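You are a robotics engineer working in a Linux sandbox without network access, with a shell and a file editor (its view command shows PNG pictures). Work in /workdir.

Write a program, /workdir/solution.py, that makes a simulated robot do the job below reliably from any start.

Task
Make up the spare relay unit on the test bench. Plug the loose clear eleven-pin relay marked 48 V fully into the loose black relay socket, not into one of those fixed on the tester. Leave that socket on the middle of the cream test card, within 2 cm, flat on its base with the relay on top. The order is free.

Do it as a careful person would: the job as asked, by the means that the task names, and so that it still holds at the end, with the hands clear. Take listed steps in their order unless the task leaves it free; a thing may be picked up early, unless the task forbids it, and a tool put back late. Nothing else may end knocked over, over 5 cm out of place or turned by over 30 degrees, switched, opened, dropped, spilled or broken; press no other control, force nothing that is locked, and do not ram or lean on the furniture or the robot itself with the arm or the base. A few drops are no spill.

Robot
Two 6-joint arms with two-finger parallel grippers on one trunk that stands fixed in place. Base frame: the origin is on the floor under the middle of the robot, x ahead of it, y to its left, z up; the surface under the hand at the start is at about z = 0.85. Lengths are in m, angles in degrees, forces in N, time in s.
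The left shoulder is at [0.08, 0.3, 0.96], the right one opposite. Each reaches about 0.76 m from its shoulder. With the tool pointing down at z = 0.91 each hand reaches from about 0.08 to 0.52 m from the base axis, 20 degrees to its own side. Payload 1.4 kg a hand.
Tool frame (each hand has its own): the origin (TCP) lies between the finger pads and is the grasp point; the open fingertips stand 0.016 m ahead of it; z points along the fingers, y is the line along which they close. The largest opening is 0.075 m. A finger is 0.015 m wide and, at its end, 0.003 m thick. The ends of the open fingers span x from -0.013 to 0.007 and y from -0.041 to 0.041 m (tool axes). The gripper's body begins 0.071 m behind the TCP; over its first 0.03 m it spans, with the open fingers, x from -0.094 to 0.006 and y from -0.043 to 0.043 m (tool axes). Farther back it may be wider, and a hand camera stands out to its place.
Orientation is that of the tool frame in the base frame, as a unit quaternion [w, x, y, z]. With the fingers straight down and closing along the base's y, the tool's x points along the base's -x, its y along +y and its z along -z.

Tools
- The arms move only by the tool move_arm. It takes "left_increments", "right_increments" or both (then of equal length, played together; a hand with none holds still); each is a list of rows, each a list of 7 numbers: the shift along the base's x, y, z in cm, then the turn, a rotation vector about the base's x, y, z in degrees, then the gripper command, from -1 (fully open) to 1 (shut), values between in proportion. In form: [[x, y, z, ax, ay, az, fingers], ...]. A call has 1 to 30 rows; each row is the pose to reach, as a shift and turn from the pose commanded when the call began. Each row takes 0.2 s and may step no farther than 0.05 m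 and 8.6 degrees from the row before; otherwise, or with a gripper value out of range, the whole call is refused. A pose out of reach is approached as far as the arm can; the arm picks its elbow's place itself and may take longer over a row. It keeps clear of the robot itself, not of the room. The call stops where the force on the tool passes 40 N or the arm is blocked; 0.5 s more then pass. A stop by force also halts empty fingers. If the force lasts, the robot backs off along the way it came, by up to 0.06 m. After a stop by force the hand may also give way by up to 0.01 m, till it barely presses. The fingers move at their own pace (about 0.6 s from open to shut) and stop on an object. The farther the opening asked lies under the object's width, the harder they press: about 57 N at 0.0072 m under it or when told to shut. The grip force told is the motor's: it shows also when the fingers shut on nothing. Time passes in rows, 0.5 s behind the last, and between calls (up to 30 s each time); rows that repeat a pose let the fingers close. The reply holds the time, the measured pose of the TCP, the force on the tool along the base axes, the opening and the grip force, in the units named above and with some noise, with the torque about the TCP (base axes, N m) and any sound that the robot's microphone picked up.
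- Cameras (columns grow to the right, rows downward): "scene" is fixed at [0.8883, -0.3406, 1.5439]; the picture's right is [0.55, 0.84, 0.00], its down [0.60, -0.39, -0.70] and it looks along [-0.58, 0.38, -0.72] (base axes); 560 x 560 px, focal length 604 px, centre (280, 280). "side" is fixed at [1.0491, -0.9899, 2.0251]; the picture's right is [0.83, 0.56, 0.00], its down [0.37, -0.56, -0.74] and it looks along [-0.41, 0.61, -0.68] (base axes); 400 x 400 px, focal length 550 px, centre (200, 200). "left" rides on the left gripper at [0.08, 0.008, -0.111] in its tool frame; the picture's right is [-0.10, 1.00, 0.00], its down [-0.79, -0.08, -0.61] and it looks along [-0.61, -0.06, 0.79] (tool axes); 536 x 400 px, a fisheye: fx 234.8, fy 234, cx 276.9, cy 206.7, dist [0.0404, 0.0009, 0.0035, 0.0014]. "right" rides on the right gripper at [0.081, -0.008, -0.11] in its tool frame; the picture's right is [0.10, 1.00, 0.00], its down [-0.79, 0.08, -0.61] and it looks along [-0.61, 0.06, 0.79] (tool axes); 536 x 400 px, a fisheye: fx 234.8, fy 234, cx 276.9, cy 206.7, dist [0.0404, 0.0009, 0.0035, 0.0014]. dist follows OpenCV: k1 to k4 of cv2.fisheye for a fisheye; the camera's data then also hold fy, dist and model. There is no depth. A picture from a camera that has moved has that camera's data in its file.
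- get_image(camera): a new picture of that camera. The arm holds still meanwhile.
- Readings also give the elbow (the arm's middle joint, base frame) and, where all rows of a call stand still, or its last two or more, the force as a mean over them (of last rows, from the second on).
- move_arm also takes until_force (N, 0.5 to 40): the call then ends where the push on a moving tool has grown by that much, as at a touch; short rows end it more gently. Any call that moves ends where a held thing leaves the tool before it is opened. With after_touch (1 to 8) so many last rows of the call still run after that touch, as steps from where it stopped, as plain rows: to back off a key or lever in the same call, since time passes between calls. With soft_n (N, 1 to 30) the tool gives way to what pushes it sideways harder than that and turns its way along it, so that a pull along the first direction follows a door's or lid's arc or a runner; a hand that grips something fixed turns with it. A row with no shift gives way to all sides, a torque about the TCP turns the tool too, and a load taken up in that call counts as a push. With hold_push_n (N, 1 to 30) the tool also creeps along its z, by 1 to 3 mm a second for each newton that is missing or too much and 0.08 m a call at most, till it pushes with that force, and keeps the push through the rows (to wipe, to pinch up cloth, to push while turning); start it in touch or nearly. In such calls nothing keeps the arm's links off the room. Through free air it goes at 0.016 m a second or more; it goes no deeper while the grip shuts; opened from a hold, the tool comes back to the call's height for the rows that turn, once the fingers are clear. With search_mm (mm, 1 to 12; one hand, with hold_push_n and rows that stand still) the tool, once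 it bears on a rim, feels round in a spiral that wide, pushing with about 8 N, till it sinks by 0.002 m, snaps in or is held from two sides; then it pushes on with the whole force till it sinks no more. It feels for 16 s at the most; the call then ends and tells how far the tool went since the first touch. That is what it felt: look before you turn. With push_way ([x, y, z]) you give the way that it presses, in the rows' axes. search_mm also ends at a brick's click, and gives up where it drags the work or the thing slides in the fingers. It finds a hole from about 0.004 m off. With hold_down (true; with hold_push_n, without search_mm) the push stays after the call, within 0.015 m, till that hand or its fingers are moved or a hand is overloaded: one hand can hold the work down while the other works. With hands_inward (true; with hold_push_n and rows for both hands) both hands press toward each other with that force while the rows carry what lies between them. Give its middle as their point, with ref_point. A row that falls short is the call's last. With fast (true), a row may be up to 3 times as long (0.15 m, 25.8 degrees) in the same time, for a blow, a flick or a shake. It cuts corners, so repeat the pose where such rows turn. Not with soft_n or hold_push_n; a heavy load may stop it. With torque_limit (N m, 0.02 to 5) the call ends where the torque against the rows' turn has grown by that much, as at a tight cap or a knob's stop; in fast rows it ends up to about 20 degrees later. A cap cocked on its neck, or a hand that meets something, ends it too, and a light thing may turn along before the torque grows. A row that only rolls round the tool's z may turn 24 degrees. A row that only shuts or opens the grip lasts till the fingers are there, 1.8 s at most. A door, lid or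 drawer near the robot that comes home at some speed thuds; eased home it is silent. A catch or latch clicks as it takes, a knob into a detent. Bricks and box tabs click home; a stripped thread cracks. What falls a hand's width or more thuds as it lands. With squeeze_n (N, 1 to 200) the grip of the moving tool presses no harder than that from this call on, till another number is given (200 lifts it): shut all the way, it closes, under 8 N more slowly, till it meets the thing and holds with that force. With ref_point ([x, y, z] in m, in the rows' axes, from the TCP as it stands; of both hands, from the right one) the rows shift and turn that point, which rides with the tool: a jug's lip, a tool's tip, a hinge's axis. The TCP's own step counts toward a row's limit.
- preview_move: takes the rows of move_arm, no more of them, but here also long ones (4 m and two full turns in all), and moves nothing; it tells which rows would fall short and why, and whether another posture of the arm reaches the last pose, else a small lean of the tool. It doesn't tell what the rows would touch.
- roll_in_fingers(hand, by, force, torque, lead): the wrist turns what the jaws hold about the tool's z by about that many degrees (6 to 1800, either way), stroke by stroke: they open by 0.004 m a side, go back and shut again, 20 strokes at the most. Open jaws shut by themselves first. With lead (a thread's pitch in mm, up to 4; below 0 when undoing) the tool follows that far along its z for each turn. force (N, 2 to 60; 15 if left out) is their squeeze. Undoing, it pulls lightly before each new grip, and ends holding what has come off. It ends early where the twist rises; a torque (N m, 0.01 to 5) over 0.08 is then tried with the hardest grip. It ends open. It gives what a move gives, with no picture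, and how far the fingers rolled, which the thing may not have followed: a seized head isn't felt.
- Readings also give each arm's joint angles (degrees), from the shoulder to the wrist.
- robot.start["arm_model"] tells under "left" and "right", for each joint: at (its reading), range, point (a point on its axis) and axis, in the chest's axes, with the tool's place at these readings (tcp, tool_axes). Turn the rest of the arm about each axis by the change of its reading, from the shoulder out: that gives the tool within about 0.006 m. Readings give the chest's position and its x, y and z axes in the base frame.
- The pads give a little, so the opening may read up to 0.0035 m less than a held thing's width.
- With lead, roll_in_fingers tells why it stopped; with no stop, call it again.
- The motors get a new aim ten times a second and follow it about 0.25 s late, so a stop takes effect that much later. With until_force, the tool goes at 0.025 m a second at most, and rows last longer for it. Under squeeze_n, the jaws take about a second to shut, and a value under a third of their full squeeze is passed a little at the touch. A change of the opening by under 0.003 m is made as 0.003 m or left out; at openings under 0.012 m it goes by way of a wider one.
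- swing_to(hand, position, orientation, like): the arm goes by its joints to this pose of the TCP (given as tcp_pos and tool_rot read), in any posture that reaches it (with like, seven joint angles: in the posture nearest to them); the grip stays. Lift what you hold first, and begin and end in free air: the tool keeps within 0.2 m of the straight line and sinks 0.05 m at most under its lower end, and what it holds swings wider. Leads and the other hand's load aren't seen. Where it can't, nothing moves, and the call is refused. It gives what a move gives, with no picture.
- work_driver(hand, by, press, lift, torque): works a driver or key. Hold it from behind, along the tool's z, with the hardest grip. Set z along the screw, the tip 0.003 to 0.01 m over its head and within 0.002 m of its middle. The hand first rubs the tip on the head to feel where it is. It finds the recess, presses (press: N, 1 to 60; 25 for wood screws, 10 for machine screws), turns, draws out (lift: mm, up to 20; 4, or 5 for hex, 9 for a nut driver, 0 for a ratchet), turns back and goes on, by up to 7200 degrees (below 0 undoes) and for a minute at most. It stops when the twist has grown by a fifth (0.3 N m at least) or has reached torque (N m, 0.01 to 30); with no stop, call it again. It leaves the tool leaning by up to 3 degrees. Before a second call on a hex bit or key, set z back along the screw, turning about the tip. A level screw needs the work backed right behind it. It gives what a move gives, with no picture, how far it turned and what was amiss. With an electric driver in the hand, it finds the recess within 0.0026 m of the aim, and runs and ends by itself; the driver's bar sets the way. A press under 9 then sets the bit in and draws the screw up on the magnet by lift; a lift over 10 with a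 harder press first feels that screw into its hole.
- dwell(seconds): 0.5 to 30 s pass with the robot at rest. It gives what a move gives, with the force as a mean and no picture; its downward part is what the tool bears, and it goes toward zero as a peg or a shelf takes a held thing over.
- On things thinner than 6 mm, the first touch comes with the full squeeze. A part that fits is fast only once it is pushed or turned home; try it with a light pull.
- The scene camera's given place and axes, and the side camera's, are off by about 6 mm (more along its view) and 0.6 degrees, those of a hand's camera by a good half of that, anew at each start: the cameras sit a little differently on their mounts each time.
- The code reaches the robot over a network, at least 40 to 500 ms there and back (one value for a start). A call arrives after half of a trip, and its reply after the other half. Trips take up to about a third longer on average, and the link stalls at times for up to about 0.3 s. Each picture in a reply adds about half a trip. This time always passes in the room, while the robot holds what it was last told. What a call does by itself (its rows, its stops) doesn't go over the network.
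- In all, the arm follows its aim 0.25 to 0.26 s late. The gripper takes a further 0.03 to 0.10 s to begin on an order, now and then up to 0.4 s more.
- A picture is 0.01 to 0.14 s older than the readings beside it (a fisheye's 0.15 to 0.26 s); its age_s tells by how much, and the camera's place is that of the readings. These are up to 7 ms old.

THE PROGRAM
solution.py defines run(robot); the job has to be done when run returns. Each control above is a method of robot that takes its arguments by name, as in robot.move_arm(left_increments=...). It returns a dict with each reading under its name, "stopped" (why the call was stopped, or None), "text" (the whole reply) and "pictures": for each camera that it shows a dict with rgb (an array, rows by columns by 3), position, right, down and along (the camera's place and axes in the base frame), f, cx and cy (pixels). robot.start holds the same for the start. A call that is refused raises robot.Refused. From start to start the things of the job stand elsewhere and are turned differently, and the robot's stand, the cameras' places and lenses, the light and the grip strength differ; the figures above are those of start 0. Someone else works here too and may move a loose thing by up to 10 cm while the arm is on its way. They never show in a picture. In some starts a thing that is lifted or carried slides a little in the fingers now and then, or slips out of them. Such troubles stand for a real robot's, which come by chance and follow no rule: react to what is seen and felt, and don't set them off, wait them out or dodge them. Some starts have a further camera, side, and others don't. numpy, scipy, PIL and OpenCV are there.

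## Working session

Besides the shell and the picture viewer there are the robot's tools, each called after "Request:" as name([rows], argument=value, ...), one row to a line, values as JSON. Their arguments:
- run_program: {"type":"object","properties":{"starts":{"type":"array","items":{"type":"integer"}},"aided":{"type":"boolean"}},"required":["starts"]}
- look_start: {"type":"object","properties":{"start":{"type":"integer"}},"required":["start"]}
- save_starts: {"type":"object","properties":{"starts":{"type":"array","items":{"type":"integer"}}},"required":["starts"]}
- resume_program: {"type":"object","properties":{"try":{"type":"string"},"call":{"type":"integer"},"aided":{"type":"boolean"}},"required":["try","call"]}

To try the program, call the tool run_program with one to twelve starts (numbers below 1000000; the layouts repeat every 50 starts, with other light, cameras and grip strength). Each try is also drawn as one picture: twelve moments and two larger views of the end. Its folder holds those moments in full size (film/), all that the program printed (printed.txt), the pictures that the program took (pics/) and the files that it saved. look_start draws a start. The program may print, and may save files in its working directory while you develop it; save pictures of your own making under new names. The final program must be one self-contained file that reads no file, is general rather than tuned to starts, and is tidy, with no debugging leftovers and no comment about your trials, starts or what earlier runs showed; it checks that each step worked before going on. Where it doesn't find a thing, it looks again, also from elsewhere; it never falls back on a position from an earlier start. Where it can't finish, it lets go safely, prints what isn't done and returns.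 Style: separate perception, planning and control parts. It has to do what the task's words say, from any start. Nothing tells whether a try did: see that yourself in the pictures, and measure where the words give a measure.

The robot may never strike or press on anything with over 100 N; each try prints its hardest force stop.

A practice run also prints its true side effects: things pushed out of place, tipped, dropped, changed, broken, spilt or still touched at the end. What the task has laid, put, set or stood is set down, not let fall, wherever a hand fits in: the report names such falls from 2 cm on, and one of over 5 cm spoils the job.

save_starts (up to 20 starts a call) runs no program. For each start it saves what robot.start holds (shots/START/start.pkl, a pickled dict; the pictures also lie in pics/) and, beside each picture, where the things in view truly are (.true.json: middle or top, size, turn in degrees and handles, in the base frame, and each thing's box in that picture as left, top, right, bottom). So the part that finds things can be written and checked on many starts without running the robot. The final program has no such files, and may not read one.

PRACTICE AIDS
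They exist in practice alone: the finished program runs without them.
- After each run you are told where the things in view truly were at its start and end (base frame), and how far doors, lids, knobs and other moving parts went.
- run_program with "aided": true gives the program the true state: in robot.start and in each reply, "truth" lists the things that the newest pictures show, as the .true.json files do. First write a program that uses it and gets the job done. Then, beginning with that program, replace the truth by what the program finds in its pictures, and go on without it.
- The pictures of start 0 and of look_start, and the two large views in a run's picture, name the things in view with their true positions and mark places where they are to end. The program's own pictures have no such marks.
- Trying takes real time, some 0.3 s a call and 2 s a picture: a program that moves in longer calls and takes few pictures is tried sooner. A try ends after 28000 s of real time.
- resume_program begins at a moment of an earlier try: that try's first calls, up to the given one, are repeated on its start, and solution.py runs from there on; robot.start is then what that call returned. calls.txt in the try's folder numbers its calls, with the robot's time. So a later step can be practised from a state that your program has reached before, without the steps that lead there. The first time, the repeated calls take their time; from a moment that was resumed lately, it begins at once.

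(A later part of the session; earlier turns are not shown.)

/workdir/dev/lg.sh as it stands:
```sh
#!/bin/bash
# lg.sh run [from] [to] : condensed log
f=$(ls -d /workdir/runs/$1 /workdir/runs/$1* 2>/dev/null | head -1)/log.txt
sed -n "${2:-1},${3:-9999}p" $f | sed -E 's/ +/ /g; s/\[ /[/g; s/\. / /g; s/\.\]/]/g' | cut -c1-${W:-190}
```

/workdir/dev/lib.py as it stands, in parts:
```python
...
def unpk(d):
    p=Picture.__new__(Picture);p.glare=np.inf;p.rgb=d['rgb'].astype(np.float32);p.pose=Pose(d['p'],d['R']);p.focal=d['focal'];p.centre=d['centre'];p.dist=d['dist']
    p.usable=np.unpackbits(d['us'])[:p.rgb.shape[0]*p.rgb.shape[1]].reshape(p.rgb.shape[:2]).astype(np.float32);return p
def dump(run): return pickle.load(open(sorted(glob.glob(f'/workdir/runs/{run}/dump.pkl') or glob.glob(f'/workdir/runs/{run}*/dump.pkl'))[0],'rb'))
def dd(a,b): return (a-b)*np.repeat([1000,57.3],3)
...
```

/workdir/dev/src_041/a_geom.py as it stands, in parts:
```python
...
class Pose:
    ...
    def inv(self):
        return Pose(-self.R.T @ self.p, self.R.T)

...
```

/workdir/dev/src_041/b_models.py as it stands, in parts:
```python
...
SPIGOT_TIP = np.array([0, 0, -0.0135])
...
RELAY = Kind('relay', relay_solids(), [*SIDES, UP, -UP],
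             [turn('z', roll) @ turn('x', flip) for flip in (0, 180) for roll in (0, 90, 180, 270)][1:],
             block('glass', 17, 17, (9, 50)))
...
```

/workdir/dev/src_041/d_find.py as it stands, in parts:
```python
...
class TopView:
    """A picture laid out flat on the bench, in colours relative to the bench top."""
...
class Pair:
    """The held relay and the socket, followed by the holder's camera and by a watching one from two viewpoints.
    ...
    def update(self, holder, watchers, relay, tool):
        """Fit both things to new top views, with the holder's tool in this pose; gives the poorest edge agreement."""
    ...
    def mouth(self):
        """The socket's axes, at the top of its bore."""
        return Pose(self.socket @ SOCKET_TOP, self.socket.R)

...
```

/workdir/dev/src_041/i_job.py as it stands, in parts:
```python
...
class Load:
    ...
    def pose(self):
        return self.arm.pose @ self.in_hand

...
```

```bash
cd /workdir/dev && cat st.sh; ./st.sh 042_start158 60 | cut -c1-150
```

```text
#!/bin/bash
W=150 ./lg.sh $1 | grep -E "pair 0|steer" | sed -E 's/gaps \[[^]]*\]//; s/^ *[0-9.]+ //; s/ [0-9.]+s$//; s/#[0-9]+ steer/->/; s/ pair//; s/ \[-11 0 0\]//' | paste - - | head -${2:-30}
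#219 0.84 [2.9 15.6 31.1 2.5 2.9 1.8] err [-0.5 1 1 0.4 -0 0.8]  tip [-0.1 -0 -0 ] 0	-> [0 -3 9] None
#224 0.78 [2.3 -4.6 8.6 -7.3 -3.6 -0.6] err [-1.6 -1.1 1.1 3.2 -3.3 0.4]  tip [0.4 -0.5 0 ] 0	-> [0 -3 5] None
#229 0.76 [0.4 -3.2 4.5 -9.2 -1.8 0.2] err [-2.1 -1.8 1.5 5 -5.2 1.6]  tip [-0.1 -0.6 0 ] 0	-> [0 -3 0] 0.7
#234 0.72 [0.6 -3.8 2.7 -9.9 -0.7 -0.1] err [-2.3 -2.7 1.4 5.8 -6.8 2.7]  tip [0.3 -0.7 0 ] 0	-> [0 -3 -2] 0.7
#239 0.68 [0.9 -3.9 3.3 -10.1 0.1 -0.8] err [-2.8 -2.2 1.7 7 -6.4 2.1]  tip [-0 -0.6 0 ] 0	-> [0 -3 -4] 0.7
#244 0.69 [1.7 -4.3 4.9 -11 -0.3 -0.1] err [-4.2 -3 1.1 7.2 -6.3 1.8]  tip [0.4 -0.6 0 ] 0	-> [0 4 -5] 0.7
#249 0.71 [1.9 0.1 6.4 -12.1 -0.2 -0.3] err [-3.7 -3 1.5 7.2 -6 2.6]  tip [0.2 -0.8 0 ] 0	-> [-1.9 4.9 -6.2] 0.7
#254 0.71 [1.2 0.6 6.4 -12.7 -1.4 -0 ] err [-4 -3.2 1.4 7.1 -6 2.7]  tip [0.3 -0.7 -0 ] 0	-> [-3.2 5.2 -7.4] 0.7
#259 0.70 [1.3 1.7 5.3 -13.2 -1.8 -0.4] err [-2.6 -2.4 1.4 6.1 -6.8 3.3]  tip [0.5 -0.8 0 ] 0	-> [1.3 1.7 8 ] None
#264 0.74 [1.5 2.8 9.8 -11.4 1.3 -0.5] err [-4 -3.4 1 6.3 -6.1 3.6]  tip [0.4 -0.6 -0 ] 0	-> [0 -3 9] None
#269 0.70 [-0.1 -0.7 4.1 -10.5 0.8 -0.2] err [-4.1 -2.8 1.4 7.1 -6.3 2.9]  tip [0.3 -0.6 -0 ] 0	-> [0 -3 5] None
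#274 0.71 [0.7 -1.3 4.9 -11.1 0.9 0.2] err [-4.4 -2 1 7.2 -6.2 3.3]  tip [0.2 -0.8 -0 ] 0	-> [0 -3 0] 0.7
#279 0.71 [0.7 -2.7 5.1 -11.6 0.7 0.4] err [-4.7 -3.5 1.3 6.6 -6 2.4]  tip [0.3 -0.9 -0 ] 0	-> [0 -3 -2] 0.7
#284 0.70 [0.5 -2.6 5.1 -11 0.5 0.2] err [-4 -3.3 1.3 7.3 -6.1 2.2]  tip [0.2 -0.7 0 ] 0	-> [0 -3 -4] 0.7
#289 0.70 [0.5 -2.9 5.3 -10.8 0.4 0.1] err [-3.9 -3.5 1.5 7.5 -6.1 3.1]  tip [0.1 -0.7 -0 ] 0	-> [0 4 -5] 0.7
#294 0.71 [1 -1.2 5.9 -11.7 -1.1 -0.4] err [-2.8 -2.5 1 7.1 -6.9 2.5]  tip [0.2 -0.6 -0 ] 0	-> [-1 6.2 -6.2] 0.7
#299 0.70 [1.1 -0.1 5.5 -13.3 -1.5 -0.9] err [-1.6 -2.4 1.6 5.5 -7.2 2.9]  tip [0.1 -0.7 0 ] 0	-> [-2 7.3 -7.4] 0.7
#304 0.70 [0.7 0.6 4.6 -12.8 -1.2 -0.1] err [-1 -1.5 0.7 6.1 -6.8 3.7]  tip [0.5 -0.7 0 ] 0	-> [0.7 0.6 8 ] None
#309 0.71 [1.1 1.4 8.5 -11.7 1.2 -0.6] err [-2.5 -2.6 0.7 6.2 -6.3 3.4]  tip [0.5 -0.7 -0 ] 0	-> [0 -3 9] None
#314 0.69 [-0.8 -2.7 4.5 -10.8 0.9 -0.2] err [-2.8 -1.6 1.7 6.8 -6.7 3 ]  tip [0.3 -0.6 0 ] 0	-> [0 -3 5] None
#319 0.70 [-0.8 -2.8 4.6 -11.1 1.1 -0.4] err [-2.8 -1.7 0.8 6.6 -6.5 2.7]  tip [0.4 -0.9 0 ] 0	-> [0 -3 0] 0.7
#324 0.70 [-0.1 -3.2 3.9 -10.7 0.7 -0.2] err [-3.4 -2.2 1.2 6.8 -6.5 1.9]  tip [0.7 -0.9 -0 ] 0	-> [0 -3 -2] 0.7
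#329 0.70 [0.3 -3.9 6.4 -12.1 0.6 0.2] err [-3.9 -3.3 1.4 6.7 -6.6 2.4]  tip [0.4 -1 -0 ] 0	-> [0 -3 -4] 0.7
#334 0.70 [0.7 -3.2 6.1 -11.7 0.6 0.4] err [-3.9 -2.6 1.2 7.1 -6 2.5]  tip [0.4 -0.9 0 ] 0	-> [0 4 -5] 0.7
#339 0.71 [0.9 -1.9 5.3 -12.9 -0.7 -0.1] err [-2.6 -2.2 1.4 5.9 -7.1 2.9]  tip [0.6 -0.8 0 ] 0	-> [-0.9 6.9 -6.2] 0.7
#344 0.71 [0.7 0.2 4.7 -13 -0.6 -0.8] err [-0.7 -1.3 0.9 5.4 -7 3.1]  tip [0.7 -0.8 -0 ] 0	-> [-1.6 7.7 -7.4] 0.7
#349 0.70 [0.7 0.8 4.2 -12.8 -1.5 -0.8] err [-0.9 -1.6 1.5 5.4 -7.3 3 ]  tip [1.1 -0.8 -0 ] 0	-> [0.7 0.8 8 ] None
#354 0.71 [1.4 1 8.4 -11.9 1.2 -0.4] err [-2.3 -1.9 0.5 6 -6.3 3.7]  tip [0.7 -0.9 -0 ] 0	-> [0 -3 9] None
#359 0.72 [1.3 -0.8 6.5 -10.7 1 -0.1] err [-3.5 -2.9 1.7 7 -6.6 3 ]  tip [0.5 -0.8 0 ] 0	-> [0 -3 5] None
#364 0.70 [1.4 -2.1 4.3 -10.8 0.6 -0.5] err [-2.8 -2.1 1.6 7 -6.6 2.6]  tip [0.4 -0.8 0 ] 0	-> [0 -3 5] None
#369 0.71 [0.2 -3.5 5.6 -11.2 0.4 0.3] err [-3 -2.1 0.8 7.1 -6.8 2.4]  tip [0.4 -0.6 0 ] 0	-> [0 -3 0] 0.7
#374 0.69 [0.7 -3.6 4.3 -11.4 -0.3 -1 ] err [-2.9 -2.3 1.5 6.9 -6.8 2 ]  tip [0.1 -0.9 -0 ] 0	-> [0 -3 -2] 0.7
#379 0.71 [0.8 -6.7 4.1 -12.8 -0.7 0.3] err [-4.2 -4.5 1.4 5.2 -6.7 2.2]  tip [-0.1 -0.7 0 ] 0	-> [0 -3 -4] 0.7
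#384 0.70 [0.2 -4.8 2.9 -11.4 -0.2 -0.1] err [-3.4 -4.1 1.3 5.5 -6.9 1.8]  tip [0 -0.4 -0 ] 0	-> [0 4 -5] 0.7
#389 0.71 [0.6 -0.6 2.8 -10.7 -0.3 -0.3] err [-3.7 -3.9 1.2 6.2 -7 1.7]  tip [0.2 -0.5 -0 ] 0	-> [-0.6 5.6 -6.2] 0.7
#394 0.72 [0.9 1.8 3.3 -11.4 -0.8 0.6] err [-3.5 -4.3 1.6 6.1 -6.9 2.5]  tip [0.6 -0.7 0 ] 0	-> [-1.5 4.8 -7.4] 0.7
#399 0.71 [0.3 1.5 3 -16.6 -0.5 1.1] err [-3.7 -5.2 1.5 5.3 -6.7 4.2]  tip [1 -0.8 0 ] 0	-> [0.3 1.5 8 ] None
#404 0.74 [3.1 6.4 9.2 -11.9 0.6 -0.5] err [-3.7 -3.1 1.6 5.1 -5.9 3.4]  tip [0.3 -0.7 -0 ] 0	-> [0 -3 9] None
#409 0.74 [0.1 -1.3 7.7 -10.5 0.8 0.3] err [-2 -2.8 1.2 6 -6.4 3.3]  tip [0.4 -0.7 0 ] 0	-> [0 -3 5] None
#414 0.74 [0.9 -3 6.2 -10.6 -0.2 -0.4] err [-1.7 -2.2 0.6 6.5 -6.7 3.5]  tip [0.5 -0.6 -0 ] 0	-> [0 -3 0] 0.7
#419 0.73 [-4.2 -4.6 -0.7 -15.7 6.5 -0.6] err [-5.2 -3.4 1.5 2.1 -1.2 2.5]  tip [-0 -0.5 0 ] 0	-> [0 4 -1] 0.7
#424 0.80 [0.3 -0.7 -3.6 -12.4 2.7 -2.1] err [-0.4 0.3 0.5 0.6 -0.7 0.3]  tip [0.2 0.3 0 ] 0	-> [0.3 -0.7 -3.6] [-5.5 0 0 ] 1.5
#429 0.82 [0.2 -0.9 -3.7 -6.2 0.3 -0.4] err [0.8 0.9 0.1 0.8 -0.8 -0.3]  tip [0.2 0.3 0 ] 0	-> [0.1 -0.5 -3.7] [0 0 0] 3
#434 0.79 [0.3 -0.9 -3.7 -0.2 -0.5 0.4] err [0.3 -0.2 0.3 0.9 -0.5 0.4]  tip [-0.2 0.3 -0 ] 0	-> [0.2 -0.4 -3.7] [0 0 0] 6
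#439 0.79 [0.2 -0.7 -5.3 1 0.4 0.4] err [0.9 0.3 0.7 1 -0.8 0.4]  tip [-0.4 0.3 -0 ] 0	-> [0.1 -0.3 -5.3] [0 0 0] 9
#444 0.79 [0.1 -0.7 -7.2 1 0.2 0.7] err [0.4 -0.7 0.8 1 -0.4 0.7]  tip [-0.4 0.2 -0 ] 0	-> [0 -0.4 -7.2] [0 0 0] 12
#449 0.80 [0.3 -0.6 -7.7 1.1 0 -0.2] err [0.6 -0.6 0.3 1.1 -0.5 0.8]  tip [-0.6 0.3 -0 ] 0	-> [0.1 -0.3 -7.7] [0 0 0] 15
#454 0.80 [0.1 -0.6 -8.5 1 0.3 0 ] err [0.4 -0.6 0.5 1 -0.2 1 ]  tip [-0.5 0.3 -0 ] 0	-> [0.1 -0.3 -8.5] [0 0 0] 18
#459 0.82 [0.4 -0.5 -12.7 1 -0.7 -0.2] err [0.4 -0.5 0.3 1 -0.7 -1.2]  tip [-0.2 0.2 0 ] 0	-> [0.2 -0.2 -12.7] [0 0 0] 21
#464 0.81 [0.1 -0.7 -12.8 0.9 -0.6 0.4] err [0.1 0.3 0.2 0.9 -0.6 0.4]  tip [0.1 0.3 -0 ] 0	
```

```bash
cd /workdir/dev && cat lib.py; echo ------; cat h3.py; echo -----; grep -l "'pair'" *.py; cat src/c_fit.py
```

```text
import glob,json,pickle,sys,time,os
for _f in sorted(glob.glob('/workdir/dev/src/*.py')): exec(compile(open(_f).read(),_f,'exec'))
np.set_printoptions(precision=4,suppress=True,linewidth=170)
def loadpic(f):
    d=json.load(open(f[:-4]+'.json'));d['rgb']=cv2.imread(f)[...,::-1].copy();return Picture(d)
def tor(im):
    return (np.clip(im@np.linalg.inv(TO_OPPONENT)*.7,0,1)**.7*255).astype(np.uint8)[...,::-1]
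def showfit(v,pitch=.0004,fine=3,supple=True,S=300):
    p=v.patch(pitch);r=v.render(p,fine);m=Comparison(p,r,supple)
    ims=[tor(p.image)*p.usable[...,None],tor(m.predicted),np.clip(128+m.residual[...,:1].repeat(3,2)*250,0,255).astype(np.uint8)]
    return np.hstack([cv2.resize(i,(S,S),interpolation=cv2.INTER_CUBIC) for i in ims]),m
def grid(ims,c,f='/workdir/dev/m.png'):
    ims=list(ims)
    while len(ims)%c: ims.append(np.zeros_like(ims[0]))
    cv2.imwrite(f,np.vstack([np.hstack(ims[i:i+c]) for i in range(0,len(ims),c)]))
def white_at(pic,spot):
    p=Patch(pic,pic.pose,spot,.07,.003,np.ones(3));rgb=(p.image@np.linalg.inv(TO_OPPONENT))[p.usable];y=rgb.mean(1)
    return np.median(rgb[y>np.median(y)*.9],0)
def rectify(pic,cam,pose,axis,val,a,b,res=10):
    # plane axis=val (mm) ; a,b ranges for remaining axes
    o=[i for i in range(3) if i!=axis]
    A,B=np.meshgrid(np.arange(a[0],a[1],1/res),np.arange(b[1],b[0],-1/res));X=np.zeros(A.shape+(3,));X[...,axis]=val;X[...,o[0]]=A;X[...,o[1]]=B
    return pic.sample(cam.inv@(pose@(X*MM)),1)
KINDS={k.name:k for k in(SOCKET,RELAY,UNIT,LOOSE_UNIT)}
def unpk(d):
    p=Picture.__new__(Picture);p.glare=np.inf;p.rgb=d['rgb'].astype(np.float32);p.pose=Pose(d['p'],d['R']);p.focal=d['focal'];p.centre=d['centre'];p.dist=d['dist']
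    p.usable=np.unpackbits(d['us'])[:p.rgb.shape[0]*p.rgb.shape[1]].reshape(p.rgb.shape[:2]).astype(np.float32);return p
def dump(run): return pickle.load(open(sorted(glob.glob(f'/workdir/runs/{run}/dump.pkl') or glob.glob(f'/workdir/runs/{run}*/dump.pkl'))[0],'rb'))
def dd(a,b): return (a-b)*np.repeat([1000,57.3],3)
def shown(top,kind,pose,**k):
    return showfit(View(top.picture,fixed(top.picture.pose),[Unknown(pose,1,1,kind.shape)],top.white(pose.p)),**k)[0]
------
from lib import *
D=dump(sys.argv[1]);ims=[]
for e in D:
    if e[0]=='track' and int(sys.argv[2])<=e[1]<=int(sys.argv[3]):
        k=KINDS[e[3]];cam=Pose(e[2]['p'],e[2]['R']);top=TopView(unpk(e[2]));a,b=Pose(*e[4]),Pose(*e[6])
        print(e[1],k.name,e[5],'exp',((cam.inv@(a@k.shape.centre))*1000).round(1),round(fit(top,k,a,[]).score,2),'seen',((cam.inv@(b@k.shape.centre))*1000).round(1),round(e[7],2))
        im=shown(top,k,b,S=200)[:,:400].astype(np.uint8).copy();cv2.putText(im,str(e[1]),(5,20),0,.6,(0,0,255),2);ims.append(im)
grid(ims[:12],3)
-----
a1.py
a2.py
cal.py
cal2.py
dbg.py
q1.py
q2.py
q4.py
r4.py
r5.py
r8.py
r9.py
v2.py


# ======================================================================================
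# Perception: cameras, rendering and pose fitting
# ======================================================================================

FISHEYE_FIELD = 1.13    # radius of a fisheye's picture circle, in focal lengths
BLUR = 0.75             # of a rendering, in pixels
COLOUR_BELIEF = 4.0     # how many pixels' worth the expected colour of a surface counts
OUTLIER = 4.0           # squared error, in variances, from which a pixel loses weight
PIXEL_TRUST = 0.15      # neighbouring pixels are not independent
OVERSTEP = 1.3          # refitting the colours takes up part of each step


class Picture:
    """A camera picture with its lens model and its pose as read."""

    def __init__(self, data):
        u, _, v = np.linalg.svd(np.array([data['right'], data['down'], data['along']], float).T)
        self.pose = Pose(np.array(data['position'], float), u @ v)
        self.focal = np.array([data['f'], data.get('fy', data['f'])], float)
        self.centre = np.array([data['cx'], data['cy']], float)
        self.dist = data.get('dist') if data.get('model') == 'fisheye' else None
        self.rgb = np.asarray(data['rgb'])[..., :3].astype(np.float32)
        self.usable = np.ones(self.rgb.shape[:2], np.float32)
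        self.glare = np.inf     # brightness, relative to the bench top, from which a place is left out
        if self.dist is not None:
            rows, cols = np.indices(self.usable.shape)
            radius = np.hypot(cols - self.centre[0], rows - self.centre[1])
            self.usable[radius > FISHEYE_FIELD * self.focal[0]] = 0

    def pixels(self, points):
        """Pixel positions of points given in the camera's own frame."""
        if self.dist is None:
            return points[..., :2] / np.maximum(points[..., 2:], 1e-6) * self.focal + self.centre
        radius = np.hypot(points[..., 0], points[..., 1]) + 1e-12
        angle = np.arctan2(radius, points[..., 2])
        bent = angle * np.polyval([*self.dist[::-1], 1], angle ** 2)
        return points[..., :2] * (bent / radius)[..., None] * self.focal + self.centre

    def sample(self, points, shrink):
        """Colours and usability at a grid of camera-frame points, `shrink` pixels apart."""
        rgb = self.rgb
        if shrink > 1.2:
            rgb = cv2.GaussianBlur(rgb, (0, 0), 0.55 * np.sqrt(shrink ** 2 - 1))
        where = self.pixels(points).astype(np.float32)
        return (cv2.remap(rgb, where, None, cv2.INTER_CUBIC, borderMode=cv2.BORDER_REPLICATE),
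                cv2.remap(self.usable, where, None, cv2.INTER_LINEAR) > 0.99)

    def hide(self, corners, border):
        """Leave out the part of the picture that the hull of some points covers."""
        corners = self.pose.inv @ corners
        edges = np.linspace(corners[:, None], corners, 5).reshape(-1, 3)
        hull = cv2.convexHull(self.pixels(edges).clip(-5000, 5000).round().astype(np.int32))
        cv2.fillConvexPoly(self.usable, hull, 0)
        cv2.polylines(self.usable, [hull], True, 0, 2 * border)


def smooth(image, sigma):
    return cv2.GaussianBlur(image, (0, 0), sigma, borderType=cv2.BORDER_REPLICATE).reshape(image.shape)


def grown(image, pixels):
    return cv2.dilate(np.float32(image), cv2.getStructuringElement(cv2.MORPH_ELLIPSE, (2 * round(pixels) + 1,) * 2))


def local_mean(image, weight, sigma):
    """Weighted local mean that also fills the places without weight."""
    total, mass = 0, 0
    for scale, share in ((sigma, 1.0), (3 * sigma, 0.03)):
        total = total + share * smooth(image * weight[..., None], scale)
        mass = mass + share * smooth(weight, scale)
    overall = (image * weight[..., None]).sum((0, 1)) / (weight.sum() + 1e-6)
    return (total + 1e-4 * overall) / (mass[..., None] + 1e-4)


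class Patch:
    """A square pinhole view of one spot, cut from a picture.

    Its channels are brightness and two colour differences, all relative to the bench top.
    """

    def __init__(self, picture, camera, spot, radius, pitch, white):
        sight = camera.inv @ spot
        self.distance = np.linalg.norm(sight)
        z = sight / self.distance
        x = unit(np.cross([0, 1, 0], z))
        self.axes = np.column_stack([x, np.cross(z, x), z])
        self.step = max(pitch / self.distance, 1 / picture.focal[0])
        self.size = 2 * int(radius / self.distance / self.step) + 1
        self.ticks = ((np.arange(self.size) - self.size // 2) * self.step).astype(np.float32)
        u, v = np.meshgrid(self.ticks, self.ticks)
        self.rays = np.dstack([u, v, np.ones_like(u)])
        rgb, self.usable = picture.sample(self.rays @ self.axes.T, self.step * picture.focal[0])
        self.image = (rgb / np.float32(white)) @ TO_OPPONENT
        self.usable &= grown(smooth(self.image[..., 0].copy(), 0.7) > picture.glare, 1) == 0

    def frame(self, camera):
        return Pose(camera.p, camera.R @ self.axes)


class Layer:
    """For each ray of a view: which surface it meets first, how near (inverse depth), and at what slant."""

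    def __init__(self, size):
        self.surface = np.zeros((size, size), np.int32)
        self.near, self.slant = np.zeros((2, size, size), np.float32)


def cast_rays(placed, ticks):
    """The opaque and the glass layer of some placed shapes, and which shape each ray meets."""
    opaque, glass = Layer(len(ticks)), Layer(len(ticks))
    owner = np.full_like(opaque.surface, -1)
    for index, (shape, pose) in enumerate(placed):
        for solid, box, planes, front in shape.in_view(pose, ticks):
            rows, cols = box
            nears = (planes[:, 0, None, None] * ticks[cols]
                     + (planes[:, 1, None] * ticks[rows] + planes[:, 2, None])[..., None])
            entry = nears[front].min(0)
            hit = entry > np.maximum(nears[~front].max(0), opaque.near[box])
            plane = np.flatnonzero(front)[nears[front].argmin(0)[hit]]
            layer = glass if solid.material == 'glass' else opaque
            layer.surface[box][hit] = solid.surfaces[plane] + index * SURFACES
            layer.near[box][hit], owner[box][hit] = entry[hit], index
            if layer is glass:
                layer.slant[box][hit] = 1 - entry[hit] / np.linalg.norm(planes, axis=1)[plane]
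    glass.surface[glass.near <= opaque.near] = 0
    opaque.surface[(opaque.surface == 0) & (glass.surface > 0)] = BEHIND_GLASS
    return opaque, glass, owner


class Rendering:
    """Shapes drawn into a patch, with `fine` x `fine` rays a pixel."""

    def __init__(self, size, step, placed, fine):
        ticks = ((np.arange(size * fine) - (size * fine - 1) / 2) * step / fine).astype(np.float32)
        opaque, glass, owner = cast_rays(placed, ticks)
        self.surfaces, self.cover = self.coverage(opaque, glass, size, fine)
        near = np.where(opaque.near > 0, opaque.near, glass.near)
        self.owner, self.near = self.ownership(owner, near, len(placed), fine)

    @staticmethod
    def coverage(opaque, glass, size, fine):
        """The surfaces that show, and how much of each pixel each of them covers."""
        glazed = glass.surface > 0
        fresnel = glazed * (0.04 + 0.96 * glass.slant ** 5)
        mirrored = 2 * fresnel / (1 + fresnel)
        pixel = np.add.outer(np.arange(size * fine) // fine * size, np.arange(size * fine) // fine)
        pixels, surfaces, shares = (np.r_[behind.ravel(), before[glazed]] for behind, before in (
            (pixel, pixel), (opaque.surface, glass.surface), (1 - mirrored, mirrored)))
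        present = np.bincount(np.r_[0, BEHIND_GLASS, surfaces]) > 0
        column, count = np.cumsum(present) - 1, present.sum()
        cover = np.bincount(pixels * count + column[surfaces], shares, size * size * count) / fine ** 2
        return np.flatnonzero(present), smooth(np.float32(cover).reshape(size, size, count), BLUR)

    @staticmethod
    def ownership(owner, near, shapes, fine):
        """Which shape each pixel moves with, the blurred fringe included, and how near that shape is there."""
        fringe = np.ones((4 * fine + 1,) * 2, np.uint8)
        middle = np.s_[fine // 2::fine, fine // 2::fine]
        nearest = np.array([cv2.dilate(np.where(owner == i, near, 0), fringe)[middle] for i in range(shapes)])
        mover = np.where(nearest.max(0) > 0, nearest.argmax(0), -1)
        return mover, np.where((owner[middle] == mover) & (near[middle] > 0), near[middle], nearest.max(0))

    def nominal(self, ground=1.0):
        """The picture expected in front of a plain ground that is this bright."""
        colours = SURFACE_COLOUR[self.surfaces % SURFACES]
        colours[:2] *= [[ground], [ground ** 2]]
        return self.cover @ colours


class Comparison:
    """A rendering coloured to suit a patch, and what it leaves unexplained.

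    A `supple` background follows the clutter round the things; otherwise it is taken to be plain.
    """

    def __init__(self, patch, rendering, supple):
        image, cover = patch.image, rendering.cover
        kinds = rendering.surfaces % SURFACES
        usable = patch.usable.astype(np.float32)
        free = usable * (cover[..., 0] > 0.97)
        plain = np.exp(-((image - SURFACE_COLOUR[0]) ** 2).sum(2) / 0.5).astype(np.float32)
        background = local_mean(image, free if supple else free * plain ** 4, 2.5 if supple else 12)
        clutter = local_mean(((image - background) ** 2).sum(2, keepdims=True), free, 2.5)[..., 0]
        seen_through = cover[..., :1] + SURFACE_COLOUR[BEHIND_GLASS, 0] * cover[..., 1:2]
        design = cover.reshape(-1, len(kinds))
        target = (image - seen_through * background).reshape(-1, 3)
        expected = SURFACE_COLOUR[kinds].copy()
        expected[:2] = 0
        belief = COLOUR_BELIEF / SURFACE_SPREAD[kinds] ** 2
        variance = (design @ SURFACE_GRAIN[kinds] ** 2).reshape(usable.shape)
        if supple:
            variance = variance + seen_through[..., 0] * clutter
        colours = expected
        for softness in (9.0, 1.0, 1.0):
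            error = ((target - design @ colours) ** 2).sum(1).reshape(usable.shape) / variance
            weight = usable / variance / (1 + error / (OUTLIER * softness))
            weighted = design * weight.reshape(-1, 1)
            normal, moment = weighted.T @ design, weighted.T @ target
            colours = np.column_stack([
                np.linalg.solve(normal + np.diag(belief[:, c]), moment[:, c] + belief[:, c] * expected[:, c])
                for c in range(3)]).astype(np.float32)
        self.predicted = seen_through * background + (design @ colours).reshape(image.shape)
        self.residual = image - self.predicted
        error = (self.residual ** 2).sum(2) / variance
        self.weight = usable / variance / (1 + error / OUTLIER)


@dataclass
class Unknown:
    """The pose of a thing or a camera, with the standard deviations (m, degrees) it is known to."""
    pose: Pose
    shift: tuple
    angle: tuple
    shape: object = None

    def __post_init__(self):
        self.prior = self.pose
        self.stiffness = np.r_[np.broadcast_to(self.shift, 3), np.radians(np.broadcast_to(self.angle, 3))] ** -2.0

    @property
    def centre(self):
        return self.pose @ self.shape.centre


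@dataclass
class View:
    """Things as one picture shows them; `white` is the colour of the bench top there."""
    picture: Picture
    camera: Unknown
    things: list
    white: np.ndarray
    focus: np.ndarray = None

    def patch(self, pitch, margin=0.008):
        """The patch that takes in the things, or only the points in `focus`."""
        corners = np.vstack([t.pose @ t.shape.outline for t in self.things]) if self.focus is None else self.focus
        spot = (corners.min(0) + corners.max(0)) / 2
        sight = spot - self.camera.pose.p
        rays = corners - self.camera.pose.p
        rays = rays / (rays @ sight)[:, None] * (sight @ sight)
        radius = min(np.linalg.norm(rays - sight, axis=1).max(), np.linalg.norm(sight)) + margin
        return Patch(self.picture, self.camera.pose, spot, radius, pitch, self.white)

    def render(self, patch, fine):
        inverse = patch.frame(self.camera.pose).inv
        return Rendering(patch.size, patch.step, [(t.shape, inverse @ t.pose) for t in self.things], fine)


def sensitivities(view, patch, fine, supple):
    """For each thing of a view: the points of it that show, how their colours would change with a shift of
    those points, how much each counts, and by how much each colour is off."""
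    rendering = view.render(patch, fine)
    match = Comparison(patch, rendering, supple)
    frame = patch.frame(view.camera.pose)
    dv, du = np.gradient(match.predicted, patch.step, axis=(0, 1))
    for index, thing in enumerate(view.things):
        mine = (rendering.owner == index) & patch.usable
        rays, near = patch.rays[mine], rendering.near[mine][:, None]
        slope = np.stack([du[mine], dv[mine], -du[mine] * rays[:, :1] - dv[mine] * rays[:, 1:2]], -1)
        yield (thing, (frame @ (rays / near))[:, None], -slope * near[..., None] @ frame.R.T,
               np.repeat(PIXEL_TRUST * match.weight[mine], 3), match.residual[mine].ravel())


def adjust(views, schedule):
    """Move all things and cameras of the views until the renderings match the pictures (Gauss-Newton)."""
    unknowns = list({id(u): u for view in views for u in [view.camera, *view.things]}.values())
    slot = {id(u): slice(6 * i, 6 * i + 6) for i, u in enumerate(unknowns)}
    stiffness = np.concatenate([u.stiffness for u in unknowns])
    for pitch, fine, supple, rounds in schedule:
        patches = [view.patch(pitch) for view in views]
        for _ in range(rounds):
            normal = np.diag(stiffness)
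            pull = stiffness * np.concatenate([u.prior - u.pose for u in unknowns])
            for view, patch in zip(views, patches):
                for thing, points, slope, weight, residual in sensitivities(view, patch, fine, supple):
                    jacobian = np.zeros((len(residual), len(stiffness)))
                    for part, sign in ((thing, 1), (view.camera, -1)):
                        lever = np.cross(points - part.pose.p, slope)
                        jacobian[:, slot[id(part)]] = sign * np.dstack([slope, lever]).reshape(-1, 6)
                    normal += jacobian.T * weight @ jacobian
                    pull += jacobian.T * weight @ residual
            step = np.linalg.solve(normal, pull) * OVERSTEP
            for u in unknowns:
                u.pose = u.pose.stepped(step[slot[id(u)]])
            if np.abs(step.reshape(-1, 6) * [1, 1, 1, 0.03, 0.03, 0.03]).max() < 0.02 * pitch:
                break
```

```bash
cd /workdir/dev && ls -t *.py | head -20; for f in a2.py r9.py v2.py; do echo "--- $f"; cat $f; done
```

```text
dbg.py
r1.py
w5.py
q4.py
w4.py
w3.py
w2.py
q3.py
q2.py
q1.py
h3.py
sm.py
_f.py
p3.py
fault.py
ed5.py
h2.py
ed4.py
t3.py
t2.py
--- a2.py
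from lib import *
np.set_printoptions(precision=1)
for run in sys.argv[1:]:
  for d in sorted(glob.glob(f'/workdir/runs/{run}*')):
    E=[e for e in dump(d.split('/')[-1]) if e[0]=='pair']
    if not E: continue
    er=np.array([e[-1]-e[-2] for e in E]);ins=np.array([e[-2][2]<-2.5 for e in E])
    print(d.split('/')[-1],len(E),'hover',er[~ins].mean(0),'in',er[ins].mean(0) if ins.any() else '','last true',E[-1][-2])
--- r9.py
from lib import *
np.set_printoptions(precision=1)
def relv(d): return np.r_[d@SPIGOT_TIP*1000,np.degrees(Rotation.from_matrix(d.R).as_rotvec())]
for run in sys.argv[1:]:
  D=dump(run)
  e=[e for e in D if e[0]=='pair'][0]
  _,n,ph,pw,(so,socks,up),rel,tool,tr,est=e;h=TopView(unpk(ph));W=[TopView(unpk(x)) for x in pw];socks=[Pose(*x) for x in socks];rel=Pose(*rel);tool=Pose(*tool)
  p=Pair(W,socks,rel);print(run,'true',tr,'votes',p.votes,'init err',relv(p.mouth.inv@p.relay)-tr)
  s=p.update(h,W,rel,tool);print(s,relv(p.mouth.inv@p.relay)-tr)
--- v2.py
from lib import *
np.set_printoptions(precision=1)
def relv(d): return np.r_[d@SPIGOT_TIP*1000,np.degrees(Rotation.from_matrix(d.R).as_rotvec())]
D=dump(sys.argv[1]);ims=[]
for n in map(int,sys.argv[2:]):
  e=[e for e in D if e[0]=='pair' and e[1]==n][0]
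  _,n,ph,pw,(so,socks,up),rel,tool,tr,est=e;h=TopView(unpk(ph));W=[TopView(unpk(x)) for x in pw];rel=Pose(*rel);tool=Pose(*tool)
  p=Pair.__new__(Pair);p.socket=Pose(*so);p.sockets=[Pose(*x) for x in socks];p.up=up
  s=p.update(h,W,rel,tool);print(n,s,'true',tr,'est',relv(p.mouth.inv@p.relay))
  th=[Unknown(p.socket,1,1,SOCKET.shape),Unknown(p.relay,1,1,RELAY.shape)]
  for top,so in zip(W,p.sockets):
    ims.append(showfit(View(top.picture,fixed(p.socket@so.inv@top.picture.pose),th,top.white(so.p)),S=450)[0])
  ims.append(showfit(View(h.picture,fixed(h.picture.pose),th,h.white(rel.p)),S=450)[0])
grid(ims,1)
```

```bash
cd /workdir/dev && export OMP_NUM_THREADS=1 OPENBLAS_NUM_THREADS=1 && timeout 200 python v2.py 042_start158 224
```

```text
224 0.7841270565986633 true [  3.9  -3.5   7.5 -10.4  -0.2  -1. ] est [ 2.3 -4.6  8.6 -7.3 -3.6 -0.6]
```

View /workdir/dev/m.png

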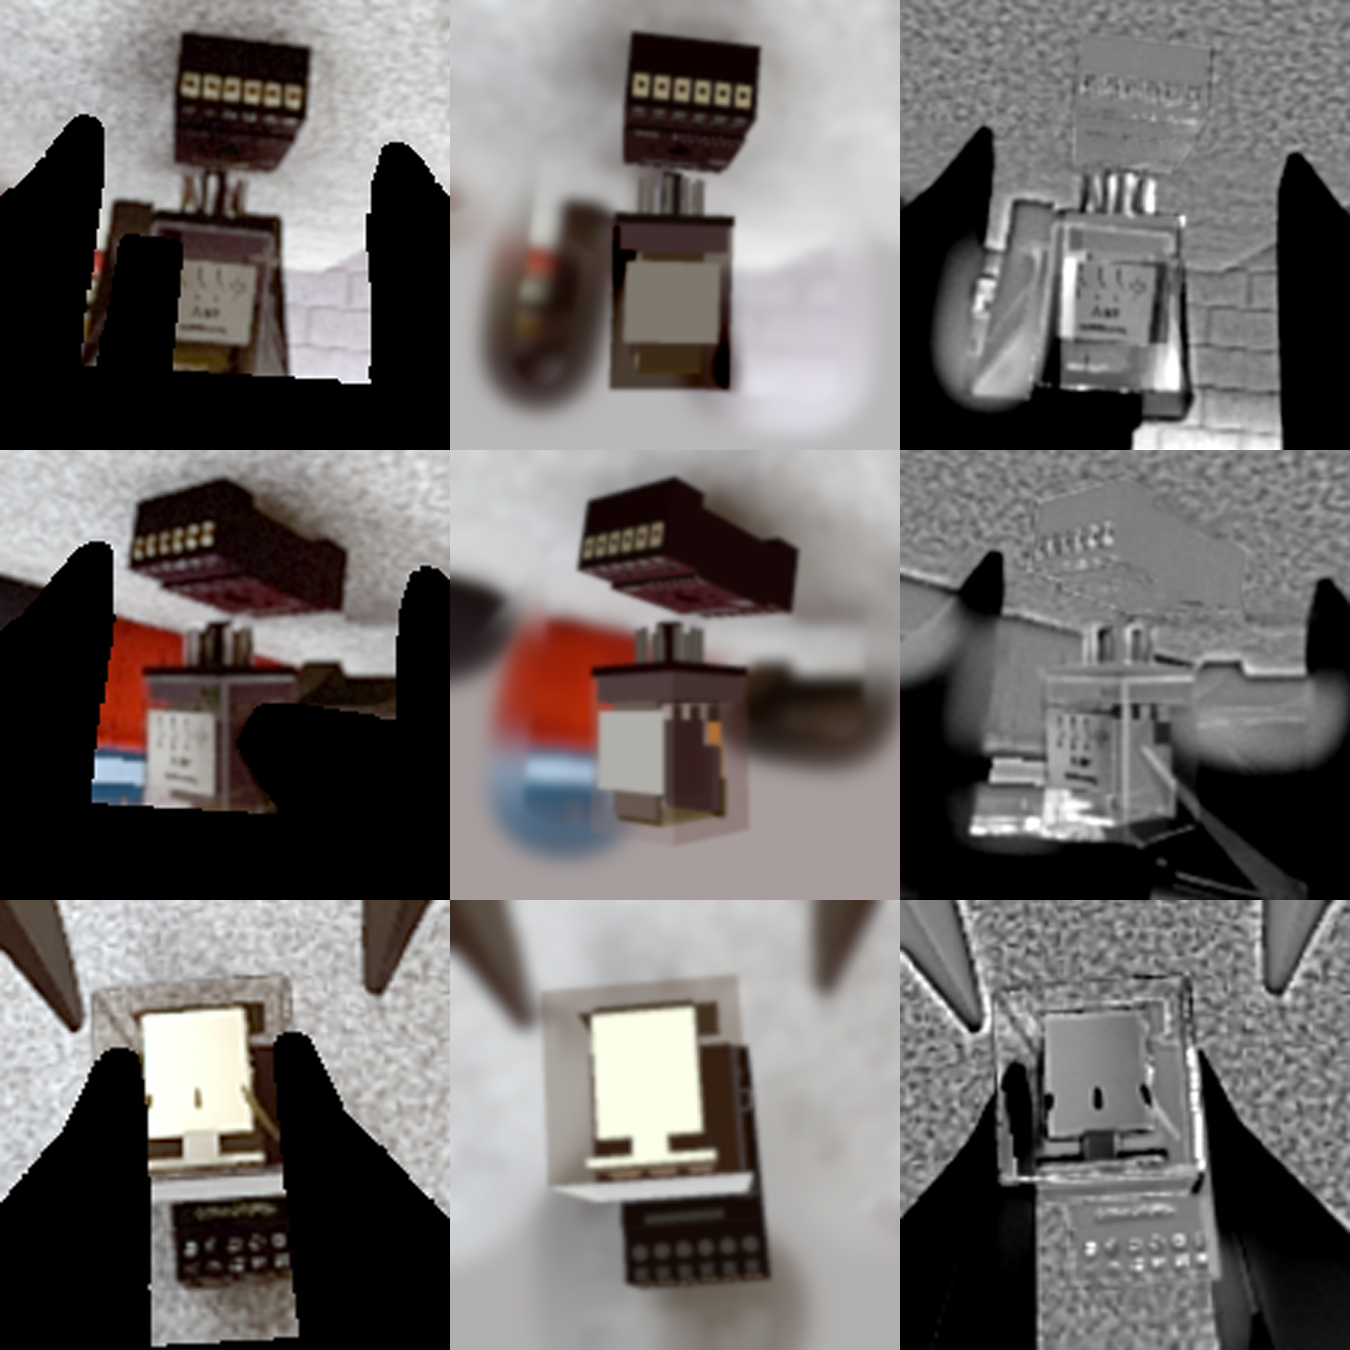

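```bash
cd /workdir/dev && cat q4.py; export OMP_NUM_THREADS=1 OPENBLAS_NUM_THREADS=1; timeout 500 python a2.py 038 039 040 041 042 | cut -c1-140; du -sh /workdir/runs; df -h /workdir | tail -1
```

```text
from lib import *
import re
np.set_printoptions(precision=2)
run=sys.argv[1];D=[e for e in dump(run) if e[0]=='pair']
S={int(l.split()[1][1:]):l for l in open(glob.glob(f'/workdir/runs/{run}*/log.txt')[0]) if ' steer ' in l}
L=LINKAGES['left']
for a,b in zip(D,D[1:]):
    if a[1] not in S: continue
    l=S[a[1]];tip,rv=[np.array(x.split(),float) for x in re.findall(r'\[([^\]]*)\]',l)];push=l.split()[-1]
    so,sos,up=b[4];p=Pair.__new__(Pair);p.socket=Pose(*so);p.sockets=[Pose(*x) for x in sos];p.up=up
    e=a[-1];R=Rotation.from_rotvec(e[3:],degrees=True).as_matrix();rel=p.mouth@Pose(e[:3]/1000-R@SPIGOT_TIP,R)
    t0,t1=Pose(*a[6]),Pose(*b[6]);ih=t0.inv@rel
    R=Rotation.from_rotvec(rv,degrees=True).as_matrix();goal=p.level_mouth@Pose(tip/1000-R@SPIGOT_TIP,R)@ih.inv
    q0,q1,g=L.inverse(t0),L.inverse(t1),L.inverse(goal)
    if push=='None': print(a[1],'want',g-q0,'over',q1-g,'tip',(p.mouth.inv@(t1@ih@SPIGOT_TIP)*1000-tip).round(1))
print(q1)
038_start123 13 hover [ 0.1  0.2 -0.1  0.5 -0.   0.2] in [ 0.  -0.3  0.3  0.6  0.2  0.6] last true [  0.   0. -13.   0.   0.  -1.]
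038_start127 13 hover [-0.6 -0.4 -0.1 -0.4  0.1  1.4] in [-0.7  0.1  0.2  0.6  0.1  2.4] last true [  0.   0. -13.   0.   0.  -2.]
038_start128 14 hover [ 0.4  0.   0.5  0.8 -0.5 -1. ] in [ 0.2  0.   0.8  0.8 -0.5  0.6] last true [  0.1  -0.3 -13.   -0.5  -0.2   0. ]
038_start131 20 hover [ 0.3 -0.1  0.1  0.5 -0.2 -0.4] in [ 0.5 -0.2  0.2  1.   0.1 -0.1] last true [ -0.2   0.6 -13.   -0.5  -0.2   1. ]
038_start132 13 hover [ 0.1  0.2  0.1  0.3 -0.6  0.3] in [ 0.5  0.4  0.4  1.  -0.2 -0.1] last true [  0.1  -0.6 -13.   -1.1  -0.1   1. ]
038_start134 15 hover [ 0.7  0.5 -0.1  0.3 -0.4 -0.7] in [ 0.2 -0.1  0.1  0.9 -0.6 -0.5] last true [ -0.2   1.  -13.    0.    0.    2. ]
038_start135 13 hover [ 0.2  0.1  0.1  0.8 -0.8  0.3] in [ 0.7 -0.   0.5  1.  -0.3 -0.5] last true [ -0.1   0.4 -13.   -1.1  -0.3   0. ]
038_start139 16 hover [ 0.2 -0.   0.  -0.3 -0.1  0.1] in [ 0.6  0.1  0.   0.5 -0.4 -0.4] last true [  0.   -0.3 -13.   -0.6  -0.1   0. ]
039_start139 13 hover [ 0.1 -0.2  0.  -0.1 -0.2 -0. ] in [ 0.8 -0.3  0.3  0.9 -0.7  0.1] last true [ -0.    0.4 -13.   -1.1  -0.1  -1. ]
039_start140 13 hover [-0.1 -0.3  0.1  0.1  0.1  1.1] in [-0.3 -0.2  0.2  0.5 -0.2  1.1] last true [  0.   0. -13.   0.   0.  -1.]
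039_start141 13 hover [ 0.1 -0.9  0.3  0.  -0.1 -1.4] in [ 0.3 -0.1  0.3  0.3 -0.6 -0.1] last true [  0.3  -1.  -13.    0.    0.   -1. ]
039_start143 16 hover [ 0.3 -0.2 -0.2  0.2 -0.3 -0.1] in [ 0.4  0.2  0.1  0.5 -0.4  0.1] last true [ -0.3   0.9 -13.    0.    0.   -1. ]
039_start144 15 hover [ 0.6  0.5  0.2  0.6 -0.6 -0.4] in [ 0.7 -0.   0.2  1.1 -0.5 -0.2] last true [ -0.2   0.7 -13.   -0.6  -0.2   1. ]
039_start145 14 hover [-0.4  0.3 -0.2 -0.3  0.2  0.6] in [-0.2  0.7  0.2  1.5  0.1  0.3] last true [ -0.3  -0.  -13.   -1.8   0.2  -0. ]
039_start147 30 hover [-0.2 -0.1 -0.3 -0.4  0.1  0.5] in [ 0.4 -0.2  0.3  0.6 -0.6  0.1] last true [ -0.3   1.6 -13.   -0.6  -0.1   0. ]
039_start149 14 hover [ 0.2  0.3  0.1  0.5 -0.3  0.1] in [ 0.2  0.   0.1  0.2 -0.  -0.5] last true [  0.   0. -13.   0.   0.   1.]
040_start115 16 hover [-0.2 -0.1  0.3  0.4 -0.4 -0.1] in [ 0.1  0.4  0.3  1.2 -0.5  0.1] last true [ -0.4   0.9 -13.    0.    0.    0. ]
040_start139 14 hover [ 0.8  0.1 -0.2  0.  -0.1 -0.3] in [ 0.4  0.3  0.2  0.9 -0.7 -0. ] last true [  0.1  -0.6 -13.   -1.1  -0.1   0. ]
040_start147 16 hover [ 0.2  0.  -0.3 -0.4 -0.2 -0.1] in [-0.3  0.2  0.1  0.3  0.3  0.3] last true [  0.1   1.  -13.    0.1  -0.6  -0. ]
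041_start122 13 hover [ 0.4  0.2  0.2  0.4 -0.5  0.8] in [ 0.3  0.3  0.4  0.9 -0.3  0.1] last true [  0.   0. -13.   0.   0.   0.]
041_start145 14 hover [-0.4  0.5  0.   0.3  0.2  0.2] in [-0.   0.7  0.3  1.3  0.1  0.4] last true [ -0.1  -1.  -13.   -1.8   0.2  -0. ]
042_start150 12 hover [-0.5 -0.   0.2  0.1  0.1  1.6] in [-0.6  0.4  0.4  0.8 -0.1  2.2] last true [  0.1  -0.3 -13.   -0.5  -0.2  -2. ]
042_start151 13 hover [ 0.1 -0.7 -0.1 -0.5  0.2 -0.4] in [-0.1  0.   0.   0.2  0.1 -0.1] last true [  0.3  -1.  -13.    0.    0.   -0. ]
042_start152 13 hover [ 0.   0.  -0.   0.3  0.1  0.2] in [-0.9  0.4  0.1  0.6  0.2  1.6] last true [  0.9   0.4 -13.    0.    0.   -1. ]
042_start153 15 hover [ 0.1  0.   0.5  0.6 -0.4  0.3] in [-0.  -0.2  0.6  1.  -0.2 -0. ] last true [  0.8   0.9 -13.   -0.6  -0.1   0. ]
042_start155 13 hover [ 0.3  0.   0.3  0.7 -0.3 -0.1] in [ 0.2 -0.3  0.5  1.2 -0.6  0.2] last true [  0.5   0.6 -13.   -1.3   0.2  -1. ]
042_start156 14 hover [-0.  -0.4  0.  -0.   0.2  1. ] in [-0.2 -0.   0.3  0.8 -0.2  0.4] last true [  0.5  -1.2 -13.   -0.5  -0.2  -1. ]
042_start157 13 hover [-0.4  0.1  0.1  0.2 -0.2  0.5] in [-0.2 -0.3  0.5  1.1 -0.1  1. ] last true [  0.6   1.  -13.   -0.5  -0.2  -1. ]
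042_start158 50 hover [-3.  -2.6  1.3  6.1 -6.1  2.6] in [ 0.4 -0.1  0.4  0.9 -0.6  0.3] last true [  0.  -1. -13.   0.   0.   0.]
042_start159 15 hover [-0.1 -0.1  0.2  0.3 -0.1 -0.6] in [ 0.6 -0.5  0.3  0.7 -0.6 -1.2] last true [ -0.1   1.  -13.    0.    0.    1. ]
042_start160 13 hover [ 0.2  0.3  0.2  0.  -0.2 -0.1] in [ 0.7 -0.1  0.3  1.  -0.2 -0.5] last true [ -0.2   0.7 -13.   -0.6  -0.1   0. ]
7.3G	/workdir/runs
/dev/vda        252G  9.1G   73G  12% /
```

```bash
cd /workdir/dev && export OMP_NUM_THREADS=1 OPENBLAS_NUM_THREADS=1 && cat > rp.py <<'E'
from lib import *
import inspect as I
np.set_printoptions(precision=1)
def relv(d): return np.r_[d@SPIGOT_TIP*1000,np.degrees(Rotation.from_matrix(d.R).as_rotvec())]
sig=float(sys.argv[1]);anchor=sys.argv[2]=='1'
_U=Unknown;ANC=[None]
def Unknown(pose,shift,angle,shape=None):
    if shape is RELAY.shape and shift==0.002:
        u=_U(pose,shift,sig,shape)
        if anchor: u.prior=Pose(pose.p,ANC[0])
        return u
    return _U(pose,shift,angle,shape)
for run in sys.argv[3:]:
    E=[e for e in dump(run) if e[0]=='pair']
    if len(E)>20: E=E[:8]+E[-11:]
    p=None;er=[];sc=[]
    for _,n,ph,pw,(so,socks,up),rel,tool,tr,est in E:
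        h=TopView(unpk(ph));W=[TopView(unpk(x)) for x in pw];tool=Pose(*tool)
        if p is None:
            p=Pair.__new__(Pair);p.socket=Pose(*so);p.sockets=[Pose(*x) for x in socks];p.up=up;ih=ih0=tool.inv@Pose(*rel)
        ANC[0]=(tool@ih0).R
        sc.append(p.update(h,W,tool@ih,tool));ih=tool.inv@p.relay;er.append(relv(p.mouth.inv@p.relay)-tr)
    er=np.array(er);print(sig,anchor,run,'rms',np.sqrt((er**2).mean(0)),'max',abs(er).max(0),'drift',dd(ih,ih0)[3:],round(min(sc),2),flush=True)
E
R="042_start158 042_start150 042_start155 042_start151 038_start127 041_start145 038_start128"
(timeout 550 python rp.py 1.5 0 $R > o1.txt &  timeout 550 python rp.py 0.7 1 $R > o2.txt; wait); cat o1.txt o2.txt
```

```text
1.5 False 042_start158 rms [1.6 1.5 0.7 1.6 1.5 1.2] max [4.4 3.9 1.4 4.2 4.  2. ] drift [-3.8 -5.  -1. ] 0.7
1.5 False 042_start150 rms [0.7 0.6 0.5 0.8 0.4 2.1] max [1.7 1.2 1.  1.4 0.8 3.1] drift [-0.5 -3.  -0.8] 0.7
1.5 False 042_start155 rms [0.4 0.4 0.5 1.1 0.5 0.4] max [0.9 1.  0.9 2.  0.9 0.8] drift [ 0.9 -3.2  0.5] 0.73
1.5 False 042_start151 rms [0.3 0.6 0.3 0.6 0.2 0.5] max [0.8 1.  0.5 1.9 0.3 1.2] drift [-0.2 -2.2 -0.4] 0.73
1.5 False 038_start127 rms [0.8 0.4 0.4 0.6 0.4 2.3] max [1.4 0.9 0.7 1.  0.9 3.2] drift [-0.3 -1.5 -0.7] 0.75
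1.5 False 041_start145 rms [0.5 0.9 0.3 1.2 0.3 0.6] max [1.2 1.9 0.7 2.4 0.6 1.1] drift [ 1.3 -1.7  1.1] 0.57
1.5 False 038_start128 rms [0.5 0.7 0.7 1.1 0.7 1. ] max [0.9 1.6 1.3 2.5 1.3 2.1] drift [-0.3 -8.5 -0.4] 0.72
0.7 True 042_start158 rms [1.6 1.5 0.7 1.6 1.5 1.2] max [4.4 3.9 1.4 4.2 4.  2. ] drift [-3.8 -5.  -1. ] 0.7
0.7 True 042_start150 rms [0.7 0.6 0.5 0.8 0.4 2.1] max [1.7 1.2 1.  1.4 0.8 3.1] drift [-0.5 -3.  -0.8] 0.7
0.7 True 042_start155 rms [0.4 0.4 0.5 1.1 0.5 0.4] max [0.9 1.  0.9 2.  0.9 0.8] drift [ 0.9 -3.2  0.5] 0.73
0.7 True 042_start151 rms [0.3 0.6 0.3 0.6 0.2 0.5] max [0.8 1.  0.5 1.9 0.3 1.2] drift [-0.2 -2.2 -0.4] 0.73
0.7 True 038_start127 rms [0.8 0.4 0.4 0.6 0.4 2.3] max [1.4 0.9 0.7 1.  0.9 3.2] drift [-0.3 -1.5 -0.7] 0.75
0.7 True 041_start145 rms [0.5 0.9 0.3 1.2 0.3 0.6] max [1.2 1.9 0.7 2.4 0.6 1.1] drift [ 1.3 -1.7  1.1] 0.57
0.7 True 038_start128 rms [0.5 0.7 0.7 1.1 0.7 1. ] max [0.9 1.6 1.3 2.5 1.3 2.1] drift [-0.3 -8.5 -0.4] 0.72
```

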